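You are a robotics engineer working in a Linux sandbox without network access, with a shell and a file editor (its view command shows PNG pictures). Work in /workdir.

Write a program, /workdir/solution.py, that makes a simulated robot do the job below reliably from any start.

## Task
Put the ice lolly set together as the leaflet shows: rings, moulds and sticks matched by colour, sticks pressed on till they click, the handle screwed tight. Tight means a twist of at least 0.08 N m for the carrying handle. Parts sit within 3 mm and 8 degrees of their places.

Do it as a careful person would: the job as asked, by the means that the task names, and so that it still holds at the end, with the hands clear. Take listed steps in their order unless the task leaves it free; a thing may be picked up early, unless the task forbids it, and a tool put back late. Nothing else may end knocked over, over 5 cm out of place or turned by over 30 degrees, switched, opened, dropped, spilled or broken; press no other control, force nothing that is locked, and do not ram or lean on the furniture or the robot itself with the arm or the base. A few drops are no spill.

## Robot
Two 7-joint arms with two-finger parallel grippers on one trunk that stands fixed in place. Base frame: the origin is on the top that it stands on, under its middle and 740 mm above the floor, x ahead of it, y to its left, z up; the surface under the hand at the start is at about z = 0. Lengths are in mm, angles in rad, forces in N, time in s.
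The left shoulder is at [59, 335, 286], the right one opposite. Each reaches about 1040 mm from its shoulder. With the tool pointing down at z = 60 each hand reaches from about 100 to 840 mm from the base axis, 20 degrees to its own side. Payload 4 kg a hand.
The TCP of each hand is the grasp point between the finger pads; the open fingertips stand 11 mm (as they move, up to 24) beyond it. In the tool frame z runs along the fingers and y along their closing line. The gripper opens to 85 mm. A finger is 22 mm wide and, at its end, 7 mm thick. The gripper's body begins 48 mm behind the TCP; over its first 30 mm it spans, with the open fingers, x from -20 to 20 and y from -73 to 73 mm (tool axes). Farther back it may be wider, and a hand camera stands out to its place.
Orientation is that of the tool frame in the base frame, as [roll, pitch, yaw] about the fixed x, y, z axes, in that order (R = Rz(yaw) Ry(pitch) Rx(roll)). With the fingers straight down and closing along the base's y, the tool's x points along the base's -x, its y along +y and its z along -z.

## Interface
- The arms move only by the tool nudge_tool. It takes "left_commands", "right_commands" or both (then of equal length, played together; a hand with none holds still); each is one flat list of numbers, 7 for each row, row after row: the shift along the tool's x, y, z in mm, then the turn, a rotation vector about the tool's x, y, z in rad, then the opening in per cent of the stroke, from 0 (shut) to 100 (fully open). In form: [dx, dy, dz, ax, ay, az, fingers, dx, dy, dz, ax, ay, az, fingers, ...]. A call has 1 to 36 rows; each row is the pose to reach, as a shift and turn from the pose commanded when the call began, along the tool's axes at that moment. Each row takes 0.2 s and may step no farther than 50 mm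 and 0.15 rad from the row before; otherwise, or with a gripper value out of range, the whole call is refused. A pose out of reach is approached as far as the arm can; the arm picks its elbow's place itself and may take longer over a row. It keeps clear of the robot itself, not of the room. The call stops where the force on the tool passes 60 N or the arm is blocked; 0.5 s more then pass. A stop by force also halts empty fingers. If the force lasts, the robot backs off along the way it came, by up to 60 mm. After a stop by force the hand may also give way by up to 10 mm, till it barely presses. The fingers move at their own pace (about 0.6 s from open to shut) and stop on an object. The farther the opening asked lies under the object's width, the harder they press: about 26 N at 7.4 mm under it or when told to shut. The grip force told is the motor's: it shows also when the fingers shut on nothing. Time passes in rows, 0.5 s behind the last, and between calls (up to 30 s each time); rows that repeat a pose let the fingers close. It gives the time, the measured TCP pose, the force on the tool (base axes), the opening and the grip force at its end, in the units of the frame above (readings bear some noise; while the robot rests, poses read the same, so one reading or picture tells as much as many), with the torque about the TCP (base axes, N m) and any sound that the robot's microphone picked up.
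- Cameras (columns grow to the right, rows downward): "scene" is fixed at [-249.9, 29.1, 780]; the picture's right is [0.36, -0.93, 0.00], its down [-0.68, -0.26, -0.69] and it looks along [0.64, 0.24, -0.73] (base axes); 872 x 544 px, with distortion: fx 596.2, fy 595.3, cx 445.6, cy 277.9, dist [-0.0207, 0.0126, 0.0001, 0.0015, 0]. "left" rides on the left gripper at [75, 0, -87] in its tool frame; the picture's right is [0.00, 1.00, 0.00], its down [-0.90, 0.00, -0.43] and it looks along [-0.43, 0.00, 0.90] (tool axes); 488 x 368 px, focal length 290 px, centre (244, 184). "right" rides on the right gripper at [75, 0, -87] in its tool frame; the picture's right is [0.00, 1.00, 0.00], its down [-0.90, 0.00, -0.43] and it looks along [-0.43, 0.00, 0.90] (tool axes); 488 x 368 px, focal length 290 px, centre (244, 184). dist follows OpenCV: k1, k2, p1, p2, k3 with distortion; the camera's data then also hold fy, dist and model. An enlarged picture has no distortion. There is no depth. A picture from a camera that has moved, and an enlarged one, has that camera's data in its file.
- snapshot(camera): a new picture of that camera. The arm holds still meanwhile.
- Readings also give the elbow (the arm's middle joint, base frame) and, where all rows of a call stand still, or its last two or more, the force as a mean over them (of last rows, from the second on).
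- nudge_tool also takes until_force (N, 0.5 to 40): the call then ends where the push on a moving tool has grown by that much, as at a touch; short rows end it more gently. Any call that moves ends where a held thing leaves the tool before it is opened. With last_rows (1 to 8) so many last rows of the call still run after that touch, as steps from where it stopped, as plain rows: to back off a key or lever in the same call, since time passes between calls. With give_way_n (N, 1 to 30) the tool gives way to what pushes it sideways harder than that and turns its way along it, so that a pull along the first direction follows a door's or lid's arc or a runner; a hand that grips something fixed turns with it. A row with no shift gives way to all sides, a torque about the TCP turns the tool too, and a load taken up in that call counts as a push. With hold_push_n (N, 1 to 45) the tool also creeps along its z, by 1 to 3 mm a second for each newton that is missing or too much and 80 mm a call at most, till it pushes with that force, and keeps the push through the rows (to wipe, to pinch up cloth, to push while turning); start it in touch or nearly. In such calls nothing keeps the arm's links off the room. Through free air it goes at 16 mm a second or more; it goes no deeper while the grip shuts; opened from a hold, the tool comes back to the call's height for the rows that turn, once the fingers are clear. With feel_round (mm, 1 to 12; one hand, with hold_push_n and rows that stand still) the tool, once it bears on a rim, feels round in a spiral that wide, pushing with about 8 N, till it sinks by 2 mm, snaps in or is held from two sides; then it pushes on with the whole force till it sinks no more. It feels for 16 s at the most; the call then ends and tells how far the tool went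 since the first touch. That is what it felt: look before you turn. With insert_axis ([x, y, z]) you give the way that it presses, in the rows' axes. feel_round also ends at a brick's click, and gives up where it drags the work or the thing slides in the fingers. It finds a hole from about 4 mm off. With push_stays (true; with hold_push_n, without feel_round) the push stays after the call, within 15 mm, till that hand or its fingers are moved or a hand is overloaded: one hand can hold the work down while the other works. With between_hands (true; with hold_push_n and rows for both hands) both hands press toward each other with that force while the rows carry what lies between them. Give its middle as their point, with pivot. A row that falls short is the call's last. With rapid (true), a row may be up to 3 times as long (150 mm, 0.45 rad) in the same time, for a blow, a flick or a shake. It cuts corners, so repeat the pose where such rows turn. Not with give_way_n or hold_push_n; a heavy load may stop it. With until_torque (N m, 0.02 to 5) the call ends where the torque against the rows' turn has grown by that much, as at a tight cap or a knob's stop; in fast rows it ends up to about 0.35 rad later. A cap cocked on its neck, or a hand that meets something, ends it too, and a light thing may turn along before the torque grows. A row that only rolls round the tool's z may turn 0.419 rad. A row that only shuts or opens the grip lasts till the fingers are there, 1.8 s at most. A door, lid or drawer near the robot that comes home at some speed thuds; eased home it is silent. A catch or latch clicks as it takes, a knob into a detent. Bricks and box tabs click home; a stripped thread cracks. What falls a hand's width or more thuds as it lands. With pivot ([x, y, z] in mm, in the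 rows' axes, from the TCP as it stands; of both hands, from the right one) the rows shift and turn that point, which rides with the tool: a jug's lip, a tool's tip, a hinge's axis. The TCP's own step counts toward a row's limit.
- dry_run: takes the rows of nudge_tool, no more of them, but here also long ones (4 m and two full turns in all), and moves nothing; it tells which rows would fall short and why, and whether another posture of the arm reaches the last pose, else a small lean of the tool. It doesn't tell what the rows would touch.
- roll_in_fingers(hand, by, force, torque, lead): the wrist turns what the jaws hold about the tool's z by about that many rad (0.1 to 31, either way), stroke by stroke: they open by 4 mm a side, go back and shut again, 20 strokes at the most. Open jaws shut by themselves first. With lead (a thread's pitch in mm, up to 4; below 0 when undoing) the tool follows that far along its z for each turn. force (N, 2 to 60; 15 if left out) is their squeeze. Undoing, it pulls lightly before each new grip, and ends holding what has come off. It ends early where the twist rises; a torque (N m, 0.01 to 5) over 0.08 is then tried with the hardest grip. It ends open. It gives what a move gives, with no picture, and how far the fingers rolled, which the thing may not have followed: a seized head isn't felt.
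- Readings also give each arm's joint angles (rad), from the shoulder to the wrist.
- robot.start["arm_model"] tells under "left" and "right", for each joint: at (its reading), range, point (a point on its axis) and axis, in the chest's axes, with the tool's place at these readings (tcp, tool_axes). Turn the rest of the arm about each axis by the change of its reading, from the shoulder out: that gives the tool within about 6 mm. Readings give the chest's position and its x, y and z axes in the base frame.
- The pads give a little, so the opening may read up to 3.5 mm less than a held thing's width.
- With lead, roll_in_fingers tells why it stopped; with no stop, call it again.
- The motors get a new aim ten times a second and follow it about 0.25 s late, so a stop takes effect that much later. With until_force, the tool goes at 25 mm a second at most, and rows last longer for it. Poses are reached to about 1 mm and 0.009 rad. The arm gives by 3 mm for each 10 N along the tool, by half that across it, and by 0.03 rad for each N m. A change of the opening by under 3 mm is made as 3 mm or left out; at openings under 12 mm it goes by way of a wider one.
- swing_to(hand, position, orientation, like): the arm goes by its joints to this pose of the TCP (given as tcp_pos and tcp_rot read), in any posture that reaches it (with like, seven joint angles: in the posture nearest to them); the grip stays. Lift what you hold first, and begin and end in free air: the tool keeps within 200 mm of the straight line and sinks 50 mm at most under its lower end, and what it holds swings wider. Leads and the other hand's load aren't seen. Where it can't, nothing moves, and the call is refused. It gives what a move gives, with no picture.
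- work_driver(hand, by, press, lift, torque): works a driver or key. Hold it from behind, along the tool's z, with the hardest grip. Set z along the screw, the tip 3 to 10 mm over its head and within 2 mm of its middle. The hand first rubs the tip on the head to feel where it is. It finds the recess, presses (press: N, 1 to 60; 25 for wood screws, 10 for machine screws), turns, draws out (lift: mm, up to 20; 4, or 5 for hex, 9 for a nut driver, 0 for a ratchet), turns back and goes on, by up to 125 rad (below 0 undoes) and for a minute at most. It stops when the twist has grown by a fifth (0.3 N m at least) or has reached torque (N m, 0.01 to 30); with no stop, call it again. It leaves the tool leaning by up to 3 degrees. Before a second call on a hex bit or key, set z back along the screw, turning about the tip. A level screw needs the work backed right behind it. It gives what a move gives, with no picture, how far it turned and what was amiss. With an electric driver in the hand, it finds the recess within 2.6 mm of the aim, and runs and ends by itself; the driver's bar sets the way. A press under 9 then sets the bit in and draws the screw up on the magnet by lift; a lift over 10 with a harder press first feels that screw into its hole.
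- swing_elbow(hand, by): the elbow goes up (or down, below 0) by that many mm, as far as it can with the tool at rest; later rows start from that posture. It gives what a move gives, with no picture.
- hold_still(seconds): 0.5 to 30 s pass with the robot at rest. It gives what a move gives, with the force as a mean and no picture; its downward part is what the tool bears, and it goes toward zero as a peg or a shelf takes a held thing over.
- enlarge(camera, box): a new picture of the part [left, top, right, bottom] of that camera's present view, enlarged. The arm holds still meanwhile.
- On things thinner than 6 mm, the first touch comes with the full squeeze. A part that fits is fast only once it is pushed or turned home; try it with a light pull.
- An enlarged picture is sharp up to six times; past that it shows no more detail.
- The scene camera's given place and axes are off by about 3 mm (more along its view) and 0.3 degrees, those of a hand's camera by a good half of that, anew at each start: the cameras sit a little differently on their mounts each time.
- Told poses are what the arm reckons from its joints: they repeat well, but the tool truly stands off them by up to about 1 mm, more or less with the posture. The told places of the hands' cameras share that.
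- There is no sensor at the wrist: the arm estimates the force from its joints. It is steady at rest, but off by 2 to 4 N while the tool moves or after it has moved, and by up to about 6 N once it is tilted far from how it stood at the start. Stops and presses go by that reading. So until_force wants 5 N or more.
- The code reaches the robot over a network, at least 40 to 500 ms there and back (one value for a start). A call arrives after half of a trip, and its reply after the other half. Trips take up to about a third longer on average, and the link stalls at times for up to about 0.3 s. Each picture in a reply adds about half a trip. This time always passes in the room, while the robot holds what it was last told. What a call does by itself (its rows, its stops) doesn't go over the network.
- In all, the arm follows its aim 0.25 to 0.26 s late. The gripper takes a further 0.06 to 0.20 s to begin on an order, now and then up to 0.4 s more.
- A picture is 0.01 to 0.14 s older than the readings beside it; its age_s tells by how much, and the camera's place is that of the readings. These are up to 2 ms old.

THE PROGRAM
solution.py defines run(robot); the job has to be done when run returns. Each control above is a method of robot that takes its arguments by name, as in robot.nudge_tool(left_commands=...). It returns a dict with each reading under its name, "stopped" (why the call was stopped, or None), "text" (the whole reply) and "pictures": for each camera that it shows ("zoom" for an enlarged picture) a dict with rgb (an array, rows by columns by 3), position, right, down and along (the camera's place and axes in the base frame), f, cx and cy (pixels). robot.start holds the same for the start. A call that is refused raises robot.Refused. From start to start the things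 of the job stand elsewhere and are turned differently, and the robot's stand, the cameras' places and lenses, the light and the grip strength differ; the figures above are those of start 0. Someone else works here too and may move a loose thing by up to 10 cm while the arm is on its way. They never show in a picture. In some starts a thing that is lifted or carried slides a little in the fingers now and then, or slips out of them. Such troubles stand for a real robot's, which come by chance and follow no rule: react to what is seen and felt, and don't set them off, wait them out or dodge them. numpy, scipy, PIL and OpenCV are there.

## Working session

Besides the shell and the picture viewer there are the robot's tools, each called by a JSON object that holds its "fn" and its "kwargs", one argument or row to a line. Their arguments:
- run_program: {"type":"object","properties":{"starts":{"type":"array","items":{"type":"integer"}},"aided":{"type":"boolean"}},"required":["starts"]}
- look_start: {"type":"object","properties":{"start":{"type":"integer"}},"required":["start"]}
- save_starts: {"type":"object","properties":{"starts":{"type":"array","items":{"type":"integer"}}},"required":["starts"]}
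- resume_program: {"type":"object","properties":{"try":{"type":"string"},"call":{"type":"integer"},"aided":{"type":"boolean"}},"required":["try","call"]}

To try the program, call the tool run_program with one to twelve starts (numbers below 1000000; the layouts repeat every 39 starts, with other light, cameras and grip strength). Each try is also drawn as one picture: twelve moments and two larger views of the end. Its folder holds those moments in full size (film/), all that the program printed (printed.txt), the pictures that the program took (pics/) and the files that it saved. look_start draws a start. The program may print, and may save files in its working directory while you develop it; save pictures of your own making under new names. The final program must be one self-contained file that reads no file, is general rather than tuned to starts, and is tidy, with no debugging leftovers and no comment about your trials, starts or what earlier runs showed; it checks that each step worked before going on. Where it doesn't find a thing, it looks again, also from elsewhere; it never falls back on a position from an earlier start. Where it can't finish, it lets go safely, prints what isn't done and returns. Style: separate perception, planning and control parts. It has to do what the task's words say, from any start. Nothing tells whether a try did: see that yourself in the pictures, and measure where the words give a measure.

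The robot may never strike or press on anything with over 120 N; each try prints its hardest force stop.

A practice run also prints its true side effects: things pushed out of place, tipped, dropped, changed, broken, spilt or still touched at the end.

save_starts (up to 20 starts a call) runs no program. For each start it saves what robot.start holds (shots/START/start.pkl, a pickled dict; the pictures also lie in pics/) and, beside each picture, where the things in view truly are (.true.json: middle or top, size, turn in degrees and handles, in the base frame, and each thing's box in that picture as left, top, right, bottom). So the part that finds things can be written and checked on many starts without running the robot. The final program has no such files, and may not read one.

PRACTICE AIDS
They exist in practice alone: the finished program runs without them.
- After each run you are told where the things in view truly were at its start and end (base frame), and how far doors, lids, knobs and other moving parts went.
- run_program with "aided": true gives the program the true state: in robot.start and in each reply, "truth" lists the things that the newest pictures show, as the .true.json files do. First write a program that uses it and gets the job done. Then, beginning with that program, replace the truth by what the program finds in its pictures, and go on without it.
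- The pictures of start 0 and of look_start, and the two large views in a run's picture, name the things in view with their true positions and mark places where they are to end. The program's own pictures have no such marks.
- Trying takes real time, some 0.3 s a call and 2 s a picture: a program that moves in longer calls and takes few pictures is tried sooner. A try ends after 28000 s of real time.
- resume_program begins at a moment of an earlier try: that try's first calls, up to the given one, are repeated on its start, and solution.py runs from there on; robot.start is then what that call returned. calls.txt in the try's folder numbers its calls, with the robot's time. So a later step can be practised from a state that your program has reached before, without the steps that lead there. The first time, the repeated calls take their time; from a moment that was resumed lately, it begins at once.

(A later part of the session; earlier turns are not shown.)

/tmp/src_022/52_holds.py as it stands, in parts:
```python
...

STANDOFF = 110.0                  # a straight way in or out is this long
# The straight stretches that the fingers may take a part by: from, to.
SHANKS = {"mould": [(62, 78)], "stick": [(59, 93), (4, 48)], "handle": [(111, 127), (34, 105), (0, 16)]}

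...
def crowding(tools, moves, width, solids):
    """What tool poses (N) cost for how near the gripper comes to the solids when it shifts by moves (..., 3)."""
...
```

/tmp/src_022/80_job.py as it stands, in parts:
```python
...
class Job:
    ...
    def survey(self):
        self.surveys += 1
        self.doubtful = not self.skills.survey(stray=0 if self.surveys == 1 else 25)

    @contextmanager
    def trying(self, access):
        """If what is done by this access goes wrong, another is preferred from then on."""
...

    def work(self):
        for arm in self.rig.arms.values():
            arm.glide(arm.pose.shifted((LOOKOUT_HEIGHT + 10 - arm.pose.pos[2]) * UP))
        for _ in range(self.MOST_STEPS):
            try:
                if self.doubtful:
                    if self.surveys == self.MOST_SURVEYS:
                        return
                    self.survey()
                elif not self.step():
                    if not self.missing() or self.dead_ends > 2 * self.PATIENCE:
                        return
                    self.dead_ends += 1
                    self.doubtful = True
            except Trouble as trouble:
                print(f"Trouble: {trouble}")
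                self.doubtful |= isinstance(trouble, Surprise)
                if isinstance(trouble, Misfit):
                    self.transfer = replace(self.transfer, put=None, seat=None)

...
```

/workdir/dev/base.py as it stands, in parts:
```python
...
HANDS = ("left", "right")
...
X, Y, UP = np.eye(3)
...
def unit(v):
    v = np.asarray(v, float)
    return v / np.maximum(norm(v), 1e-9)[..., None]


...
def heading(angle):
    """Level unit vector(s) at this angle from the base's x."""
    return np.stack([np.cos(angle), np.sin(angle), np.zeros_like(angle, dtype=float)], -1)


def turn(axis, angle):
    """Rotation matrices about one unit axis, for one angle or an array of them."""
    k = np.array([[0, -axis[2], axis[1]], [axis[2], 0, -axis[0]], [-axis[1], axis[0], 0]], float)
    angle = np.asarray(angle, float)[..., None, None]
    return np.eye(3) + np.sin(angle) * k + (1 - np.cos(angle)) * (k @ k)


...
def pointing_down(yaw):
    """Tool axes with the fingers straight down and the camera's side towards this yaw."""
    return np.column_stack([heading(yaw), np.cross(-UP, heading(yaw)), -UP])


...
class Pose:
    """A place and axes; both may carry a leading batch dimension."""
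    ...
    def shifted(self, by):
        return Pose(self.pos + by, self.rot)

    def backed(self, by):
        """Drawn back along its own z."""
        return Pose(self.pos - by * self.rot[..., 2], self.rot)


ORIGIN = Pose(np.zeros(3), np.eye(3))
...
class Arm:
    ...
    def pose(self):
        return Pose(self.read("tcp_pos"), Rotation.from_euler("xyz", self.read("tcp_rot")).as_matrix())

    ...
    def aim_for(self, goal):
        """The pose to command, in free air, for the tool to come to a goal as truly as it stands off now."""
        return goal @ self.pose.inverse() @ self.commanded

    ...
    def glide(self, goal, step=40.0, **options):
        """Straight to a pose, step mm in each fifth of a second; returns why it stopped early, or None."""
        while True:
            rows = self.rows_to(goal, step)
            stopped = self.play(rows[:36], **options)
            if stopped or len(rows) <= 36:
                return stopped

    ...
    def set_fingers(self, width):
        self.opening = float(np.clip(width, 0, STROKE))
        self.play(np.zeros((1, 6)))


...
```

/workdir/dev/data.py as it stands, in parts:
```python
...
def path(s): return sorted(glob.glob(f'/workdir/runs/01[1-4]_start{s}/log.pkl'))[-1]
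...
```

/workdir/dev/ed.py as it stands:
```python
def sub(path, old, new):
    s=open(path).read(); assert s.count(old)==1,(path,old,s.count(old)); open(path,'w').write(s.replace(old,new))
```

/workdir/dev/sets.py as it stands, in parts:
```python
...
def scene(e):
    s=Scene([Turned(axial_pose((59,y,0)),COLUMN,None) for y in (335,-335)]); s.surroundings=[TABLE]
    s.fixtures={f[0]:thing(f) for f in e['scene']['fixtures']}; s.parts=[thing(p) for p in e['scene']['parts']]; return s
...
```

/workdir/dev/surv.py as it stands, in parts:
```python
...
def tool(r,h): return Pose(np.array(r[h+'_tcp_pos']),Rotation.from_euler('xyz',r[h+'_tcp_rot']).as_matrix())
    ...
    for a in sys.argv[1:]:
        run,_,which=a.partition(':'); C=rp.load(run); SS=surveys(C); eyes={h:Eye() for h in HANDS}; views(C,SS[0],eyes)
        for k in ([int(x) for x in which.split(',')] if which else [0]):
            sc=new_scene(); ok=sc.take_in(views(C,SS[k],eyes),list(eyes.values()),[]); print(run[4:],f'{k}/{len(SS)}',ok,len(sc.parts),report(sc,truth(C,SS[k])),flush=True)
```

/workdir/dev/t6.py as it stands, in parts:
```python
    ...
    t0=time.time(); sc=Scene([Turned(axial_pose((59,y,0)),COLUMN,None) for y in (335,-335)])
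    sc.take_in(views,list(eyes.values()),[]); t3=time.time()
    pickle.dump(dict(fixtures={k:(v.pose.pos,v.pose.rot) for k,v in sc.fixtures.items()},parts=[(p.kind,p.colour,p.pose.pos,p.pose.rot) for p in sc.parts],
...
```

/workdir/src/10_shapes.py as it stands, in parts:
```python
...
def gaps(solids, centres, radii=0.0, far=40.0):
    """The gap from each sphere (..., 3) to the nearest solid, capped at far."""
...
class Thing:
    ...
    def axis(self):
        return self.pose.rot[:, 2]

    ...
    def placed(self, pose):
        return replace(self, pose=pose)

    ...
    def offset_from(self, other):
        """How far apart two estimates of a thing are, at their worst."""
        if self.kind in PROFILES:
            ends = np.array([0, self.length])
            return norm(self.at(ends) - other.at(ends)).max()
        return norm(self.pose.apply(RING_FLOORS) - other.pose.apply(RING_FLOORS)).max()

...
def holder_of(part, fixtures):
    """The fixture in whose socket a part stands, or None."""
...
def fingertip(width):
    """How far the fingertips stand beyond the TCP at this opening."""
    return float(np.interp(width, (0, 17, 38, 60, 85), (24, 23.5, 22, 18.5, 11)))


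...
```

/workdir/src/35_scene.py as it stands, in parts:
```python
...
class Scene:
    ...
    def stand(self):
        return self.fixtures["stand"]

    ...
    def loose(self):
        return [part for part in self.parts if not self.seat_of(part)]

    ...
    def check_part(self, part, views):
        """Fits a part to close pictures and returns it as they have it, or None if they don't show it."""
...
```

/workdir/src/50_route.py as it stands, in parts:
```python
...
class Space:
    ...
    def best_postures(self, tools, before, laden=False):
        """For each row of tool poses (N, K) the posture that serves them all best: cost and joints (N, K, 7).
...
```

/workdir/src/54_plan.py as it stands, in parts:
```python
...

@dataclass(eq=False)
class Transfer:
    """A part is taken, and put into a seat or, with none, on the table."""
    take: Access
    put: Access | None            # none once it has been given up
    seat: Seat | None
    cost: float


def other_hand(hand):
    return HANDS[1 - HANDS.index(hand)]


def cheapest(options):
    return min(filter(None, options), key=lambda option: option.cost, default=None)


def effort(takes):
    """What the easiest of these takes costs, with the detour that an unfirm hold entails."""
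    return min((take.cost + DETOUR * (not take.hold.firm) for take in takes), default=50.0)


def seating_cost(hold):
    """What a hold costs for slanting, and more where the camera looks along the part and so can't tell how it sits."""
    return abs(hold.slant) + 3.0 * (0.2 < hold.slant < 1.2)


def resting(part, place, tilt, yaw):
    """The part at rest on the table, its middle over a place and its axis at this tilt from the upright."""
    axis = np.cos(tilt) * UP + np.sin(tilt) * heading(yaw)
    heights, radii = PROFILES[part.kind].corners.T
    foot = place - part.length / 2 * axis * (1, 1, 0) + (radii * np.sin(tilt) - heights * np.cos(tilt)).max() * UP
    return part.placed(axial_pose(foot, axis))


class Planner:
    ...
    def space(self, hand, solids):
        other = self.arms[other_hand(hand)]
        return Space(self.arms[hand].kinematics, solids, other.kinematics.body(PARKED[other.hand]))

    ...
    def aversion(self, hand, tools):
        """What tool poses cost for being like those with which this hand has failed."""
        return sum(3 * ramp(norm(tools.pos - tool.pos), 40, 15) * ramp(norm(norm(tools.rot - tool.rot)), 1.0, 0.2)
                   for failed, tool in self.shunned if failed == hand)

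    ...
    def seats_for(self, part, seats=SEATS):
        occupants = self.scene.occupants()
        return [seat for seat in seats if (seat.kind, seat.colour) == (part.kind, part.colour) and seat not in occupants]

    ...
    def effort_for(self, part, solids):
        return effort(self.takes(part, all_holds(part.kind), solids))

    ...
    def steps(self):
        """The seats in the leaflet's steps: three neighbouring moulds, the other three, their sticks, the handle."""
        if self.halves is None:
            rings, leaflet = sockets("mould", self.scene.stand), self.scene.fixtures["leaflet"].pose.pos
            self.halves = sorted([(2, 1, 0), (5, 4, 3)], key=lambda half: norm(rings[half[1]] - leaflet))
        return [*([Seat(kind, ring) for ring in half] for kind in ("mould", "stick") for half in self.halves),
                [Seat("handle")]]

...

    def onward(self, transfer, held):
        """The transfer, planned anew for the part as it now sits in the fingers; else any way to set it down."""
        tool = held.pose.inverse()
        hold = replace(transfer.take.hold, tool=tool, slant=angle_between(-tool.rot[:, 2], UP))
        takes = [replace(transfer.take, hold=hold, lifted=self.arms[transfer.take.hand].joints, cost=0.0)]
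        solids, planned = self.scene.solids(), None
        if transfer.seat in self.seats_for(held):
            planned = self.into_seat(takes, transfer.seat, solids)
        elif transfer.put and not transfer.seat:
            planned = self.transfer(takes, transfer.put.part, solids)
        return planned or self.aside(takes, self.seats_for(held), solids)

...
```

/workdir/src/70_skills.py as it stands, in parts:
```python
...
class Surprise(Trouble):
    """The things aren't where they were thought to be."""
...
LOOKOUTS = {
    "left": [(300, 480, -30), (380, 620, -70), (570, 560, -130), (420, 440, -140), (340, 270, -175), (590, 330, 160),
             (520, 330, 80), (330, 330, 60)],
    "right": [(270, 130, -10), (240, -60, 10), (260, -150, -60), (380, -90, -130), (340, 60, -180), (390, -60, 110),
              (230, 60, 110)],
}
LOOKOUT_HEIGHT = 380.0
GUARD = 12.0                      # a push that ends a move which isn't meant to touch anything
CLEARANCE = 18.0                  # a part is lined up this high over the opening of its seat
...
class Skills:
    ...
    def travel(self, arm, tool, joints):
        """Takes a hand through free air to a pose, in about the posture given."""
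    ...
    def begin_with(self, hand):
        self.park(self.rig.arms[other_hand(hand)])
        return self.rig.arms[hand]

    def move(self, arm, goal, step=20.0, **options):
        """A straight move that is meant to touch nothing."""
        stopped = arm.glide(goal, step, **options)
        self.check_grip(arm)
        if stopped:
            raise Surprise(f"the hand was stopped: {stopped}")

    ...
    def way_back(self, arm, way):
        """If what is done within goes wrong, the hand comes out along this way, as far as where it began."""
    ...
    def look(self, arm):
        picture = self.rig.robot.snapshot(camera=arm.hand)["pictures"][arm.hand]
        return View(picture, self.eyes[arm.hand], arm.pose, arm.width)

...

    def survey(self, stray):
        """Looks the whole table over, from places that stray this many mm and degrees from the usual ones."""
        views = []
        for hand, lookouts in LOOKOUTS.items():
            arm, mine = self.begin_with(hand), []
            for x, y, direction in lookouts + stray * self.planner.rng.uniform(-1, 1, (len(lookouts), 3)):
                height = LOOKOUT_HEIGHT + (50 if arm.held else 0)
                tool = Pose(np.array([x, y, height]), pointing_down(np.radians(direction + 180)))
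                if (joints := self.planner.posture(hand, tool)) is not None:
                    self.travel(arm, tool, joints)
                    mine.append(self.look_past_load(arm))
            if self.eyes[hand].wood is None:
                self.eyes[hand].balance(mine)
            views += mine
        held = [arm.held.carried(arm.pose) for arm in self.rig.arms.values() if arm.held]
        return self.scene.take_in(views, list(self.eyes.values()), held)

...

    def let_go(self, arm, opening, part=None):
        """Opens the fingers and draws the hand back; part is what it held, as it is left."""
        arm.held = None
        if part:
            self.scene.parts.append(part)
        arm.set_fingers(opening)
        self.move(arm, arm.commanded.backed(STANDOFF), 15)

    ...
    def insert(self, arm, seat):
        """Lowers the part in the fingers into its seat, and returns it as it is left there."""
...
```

```bash
cd /workdir && export OMP_NUM_THREADS=1 OPENBLAS_NUM_THREADS=1; python3 - <<'E'
import sys; sys.path.insert(0,'dev')
from ed import sub
open('src/52_holds.py','a').write('''

@dataclass(eq=False)
class Shove:
    """The shut fingers come down behind a part that they can't take, and push it away."""
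    hand: str
    part: Thing
    tool: Pose
    by: np.ndarray
    backed: np.ndarray            # the joints at the far end of the way in
    cost: float


def free_run(part, way, solids):
    """How far a part can slide along a level way without coming up against something, up to 60 mm."""
    runs = np.arange(0, 71, 5)
    gap = gaps(solids, part.skin() + 2 * UP + (runs[:, None] * way)[:, None], far=1).min(-1)
    return runs[gap < min(gap[0], 0) - 1].min(initial=70) - 10


def pushers(part, way, run, solids):
    """Tool poses behind a part from which the shut fingers have room to push it so far along a way, and their costs."""
    skin = part.skin() - part.middle
    in_line = skin[np.abs(skin @ np.cross(UP, way)) < 14]
    tip = part.middle + ((in_line @ way).min() - PUSHER_GAP) * way + skin[:, 2].min() * UP
    leans = [ORIGIN.rot, *(turn(heading(k * np.pi / 3), lean) for lean in (0.3, 0.7) for k in range(6))]
    poses = [(tip + lift * UP, lean @ pointing_down(k * np.pi / 4)) for lift in (3, 11) for lean in leans for k in range(8)]
    tools = Pose(*map(np.array, zip(*poses))).backed(fingertip(0))
    back = -np.array([0, 12, 30, 60, STANDOFF])[:, None] * tools.rot[:, None, :, 2]
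    push = np.linspace(0, run + PUSHER_GAP, 7)[:, None] * way
    costs = np.max([crowding(tools, back, 0, [*solids, *part.solids]), crowding(tools, push, 0, solids),
                    crowding(tools, push[-1] + back, 0, solids)], 0)
    costs += 0.8 * np.arccos(np.clip(-tools.rot[:, 2, 2], -1, 1)) ** 2 + 0.1 * (tools.backed(-fingertip(0)).pos - tip)[:, 2]
    return tools[np.isfinite(costs)], costs[np.isfinite(costs)]
''')
sub('src/52_holds.py','''STANDOFF = 110.0                  # a straight way in or out is this long
''','''STANDOFF = 110.0                  # a straight way in or out is this long
PUSHER_GAP = 16.0                 # the shut fingers' middle comes down this far behind a part
''')
sub('src/54_plan.py','''    def onward(self''','''    def shoves(self, part, solids):
        """The best push on a part in each direction that has one."""
        for way in heading(np.arctan2(part.axis[1], part.axis[0]) + np.arange(12) * np.pi / 6):
            if (run := free_run(part, way, solids)) < 15:
                continue
            tools, costs = pushers(part, way, run, solids)
            by, options = (run + PUSHER_GAP) * way, []
            ends = Pose(np.stack([tools.backed(STANDOFF).pos, tools.pos, tools.pos + by], 1),
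                        np.repeat(tools.rot[:, None], 3, 1))
            for hand in HANDS if len(costs) else ():
                totals, joints = self.space(hand, solids).best_postures(ends, self.arms[hand].joints[None])
                totals += costs + self.aversion(hand, tools)
                if np.isfinite(totals[best := totals.argmin()]):
                    options.append(Shove(hand, part, tools[best], by, joints[best, 0], totals[best]))
            if options:
                yield cheapest(options)

    def next_shove(self):
        """The push that best frees a part of the present step; one towards the stand leads away from the table's edge."""
        occupants, options = self.scene.occupants(), []
        seats = next((step for step in self.steps() if any(seat not in occupants for seat in step)), [])
        for part in self.scene.loose():
            if self.seats_for(part, seats) and not holder_of(part, self.scene.fixtures.values()):
                solids, inwards = self.scene.solids(part), unit(self.scene.stand.pose.pos - part.middle)
                for shove in self.shoves(part, solids):
                    pushed = part.placed(part.pose.shifted(shove.by - PUSHER_GAP * unit(shove.by)))
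                    cost = shove.cost + self.effort_for(pushed, solids) - 0.02 * shove.by @ inwards
                    options.append(replace(shove, cost=cost))
        return cheapest(options)

    def onward(self''')
sub('src/70_skills.py','''    def let_go(self''','''    def shove(self, shove):
        """Pushes a part away with the shut fingers; where it ends has to be seen afterwards."""
        arm = self.begin_with(shove.hand)
        arm.set_fingers(0)
        self.travel(arm, shove.tool.backed(STANDOFF), shove.backed)
        part = self.scene.check_part(shove.part, [self.look(arm)])
        if part is None or part.offset_from(shove.part) > 9:
            raise Surprise(f"the {shove.part.name} isn't where it was")
        with self.way_back(arm, -shove.tool.rot[:, 2]):
            self.move(arm, arm.aim_for(shove.tool.shifted(part.middle - shove.part.middle)), until_force=GUARD)
        arm.glide(arm.commanded.shifted(shove.by), 4, until_force=8)
        self.move(arm, arm.commanded.shifted(-5 * unit(shove.by)))
        self.move(arm, arm.commanded.backed(STANDOFF), 15)

    def let_go(self''')
sub('src/70_skills.py','''LOOKOUT_HEIGHT = 380.0
''','''FAR_LOOKOUTS = {"left": [(300, 520, 170), (420, 720, 20), (560, 600, 45), (680, 450, 10)],
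                "right": [(180, 170, -150), (160, -180, 150)]}
LOOKOUT_HEIGHT = 380.0
''')
sub('src/70_skills.py','''    def survey(self, stray):
        """Looks the whole table over, from places that stray this many mm and degrees from the usual ones."""
        views = []
        for hand, lookouts in LOOKOUTS.items():
            arm, mine = self.begin_with(hand), []
''','''    def survey(self, stray, wide):
        """Looks the table over, if wide to its far ends, from places that stray so many mm and degrees from the usual."""
        views = []
        for hand in HANDS:
            arm, mine, lookouts = self.begin_with(hand), [], LOOKOUTS[hand] + wide * FAR_LOOKOUTS[hand]
''')
sub('src/70_skills.py','''list(self.eyes.values()), held)''','''list(self.eyes.values()), held, wide)''')
sub('src/80_job.py','''        self.doubtful = not self.skills.survey(stray=0 if self.surveys == 1 else 25)
''','''        self.doubtful = not self.skills.survey(stray=0 if self.surveys == 1 else 25, wide=self.dead_ends > 0)
''')
sub('src/80_job.py','''                    self.dead_ends += 1
                    self.doubtful = True
''','''                    self.loosen()
''')
sub('src/80_job.py','''    def work(self):''','''    def loosen(self):
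        """At a dead end, a part that can't be taken is pushed out into the open; in any case the table is looked over."""
        self.dead_ends += 1
        self.doubtful = True
        if shove := self.planner.next_shove():
            with self.trying(shove):
                self.skills.shove(shove)

    def work(self):''')
E
python3 dev/build.py; sed -i 's/list(eyes.values()),\[\]);/list(eyes.values()),[],"w" in a);/' dev/surv.py; sed -i "s/run,_,which=a.partition(':');/run,_,which=a.rstrip('w').partition(':');/" dev/surv.py; sed -i 's/sc.take_in(views,list(eyes.values()),\[\])/sc.take_in(views,list(eyes.values()),[],False)/' dev/t6.py; cat dev/t14.py
```

```text
import sys,time; sys.path.insert(0,'dev')
import data,base as B
from base import *
def balls(w,held=None):
    c,r=gripper_balls(round(w))
    if held: k=held.skin(); c=np.vstack([c,k]); r=np.concatenate([r,np.full(len(k),2.)])
    return c,r
for s in map(int,sys.argv[1:]):
    sc,arms=data.world(s,B); pl=Planner(sc,arms); o=[]; t0=time.time(); tr=0; L=0
    for h in HANDS: arms[h].joints=PARKED[h]
    def go(h,q,b):
        global tr,L
        t=time.time(); r=pl.route(h,q,b); tr+=time.time()-t
        if r is None:
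            sp=pl.space(h,sc.solids()); e=np.array([arms[h].joints,q]); o.append(f'NOROUTE {h} {e.round(2).tolist()} {sp.arm_gaps(e,b).round()} {sp.link_gaps(e).round()} {[arms[h].kinematics.forward(x).pos.round().tolist() for x in e]}')
        else: L+=sum(0.75+np.abs(a-b).max()/0.35 for a,b in zip(r,r[1:]))
        arms[h].joints=q
    for n in range(25):
        t=pl.next_transfer(False)
        if not t: break
        h=t.take.hand; p=t.take.part; oh=other_hand(h)
        if np.abs(arms[oh].joints-PARKED[oh]).max()>0.01: go(oh,PARKED[oh],balls(30))
        go(h,t.take.backed,balls(t.take.opening)); sc.parts.remove(p); arms[h].joints=t.take.lifted
        held=p.carried(t.take.tool.inverse()); go(h,t.put.lifted,balls(t.take.hold.width,held)); arms[h].joints=t.put.backed
        sc.parts.append(p.placed(t.put.part.pose))
        if t.cost>3.5 or not t.seat:
            o.append(f"{p.kind[0]}{h[0].upper()}{np.degrees(t.take.hold.slant):.0f}"+('' if t.seat else f'>({t.put.part.middle[0]:.0f},{t.put.part.middle[1]:.0f})')+f":{t.take.cost:.1f}+{t.put.cost:.1f}")
    print(s,len(sc.occupants()),f'n{n} {time.time()-t0:.0f}s/{tr:.0f}s swing{L:.0f}',*o,*[f'LEFT {p.name}{p.middle.round()} t{np.degrees(np.arccos(p.axis[2])):.0f} e{pl.effort_for(p,sc.solids(p)):.1f}' for p in sc.loose()],flush=True)
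    if '-v' in __import__('os').environ.get('V',''):
        for p in sc.loose():
            so=sc.solids(p); T=pl.takes(p,all_holds(p.kind),so); print([(t.hand[0],round(np.degrees(t.hold.slant)),t.hold.width,round(t.cost,1)) for t in T])
            seat=pl.seats_for(p)[0]; g=sc.seated(seat); print(g.pose.pos.round())
            print('puts',sorted({(h[0],round(np.degrees(k.slant))) for h,k in pl.accesses(g,all_holds(p.kind),so,sift=True)}))
            for r in pl.rests(p,so):
                f=pl.transfer(T,r,so); on=pl.takes(r,all_holds(p.kind),so)
                print(r.middle.round(),r.axis.round(1),f and round(f.cost,1),sorted({(t.hand[0],round(np.degrees(t.hold.slant))) for t in on if abs(t.hold.slant)<1.4 and t.hold.width>12}))
```

```bash
cd /workdir && ls && wc -l src/* && ls dev runs | head -150
```

```text
dev
pics
runs
sets
shots
solution.py
src
start0
v
   128 src/00_head.py
   323 src/10_shapes.py
   212 src/20_view.py
   286 src/30_find.py
   154 src/35_scene.py
   104 src/40_kin.py
   107 src/50_route.py
   152 src/52_holds.py
   274 src/54_plan.py
   124 src/60_arm.py
   357 src/70_skills.py
   105 src/80_job.py
  2326 total
dev:
base.py
base022.py
build.py
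carry.py
cover.py
data.py
debug.py
dump.py
ed.py
explib.py
grip.py
hist.py
last_solution.py
lg.sh
mont.py
ortho.py
prof.py
rp.py
sets.py
slides.py
sm.sh
summ.py
surv.py
survey_exp.py
t1.py
t10.py
t11.py
t12.py
t13.py
t14.py
t15.py
t2.py
t20.py
t21.py
t22.py
t23.py
t3.py
t30.py
t31.py
t32.py
t4.py
t40.py
t41.py
t42.py
t43.py
t44.py
t45.py
t46.py
t47.py
t48.py
t5.py
t6.py
t7.py
t8.py
t9.py

runs:
002_start1
004_start5
005_start5
006_start7
007_start5
008_start37
009_start37
010_start8
011_start0
011_start1
011_start10
011_start11
011_start2
011_start3
011_start4
011_start5
011_start6
011_start7
011_start8
011_start9
012_start12
012_start13
012_start14
012_start15
012_start16
012_start17
012_start18
012_start19
012_start20
012_start21
012_start22
012_start23
013_start24
013_start25
013_start26
013_start27
013_start28
013_start29
013_start30
013_start31
013_start32
013_start33
013_start34
013_start35
014_start36
014_start37
014_start38
015_start11
015_start5
016_start11
017_start11
017_start12
017_start2
017_start5
018_start2
019_start2
020_start2
021_start11
021_start30
021_start5
021_start9
022_start39
022_start43
022_start45
022_start51
022_start55
022_start61
022_start74
022_start75
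```

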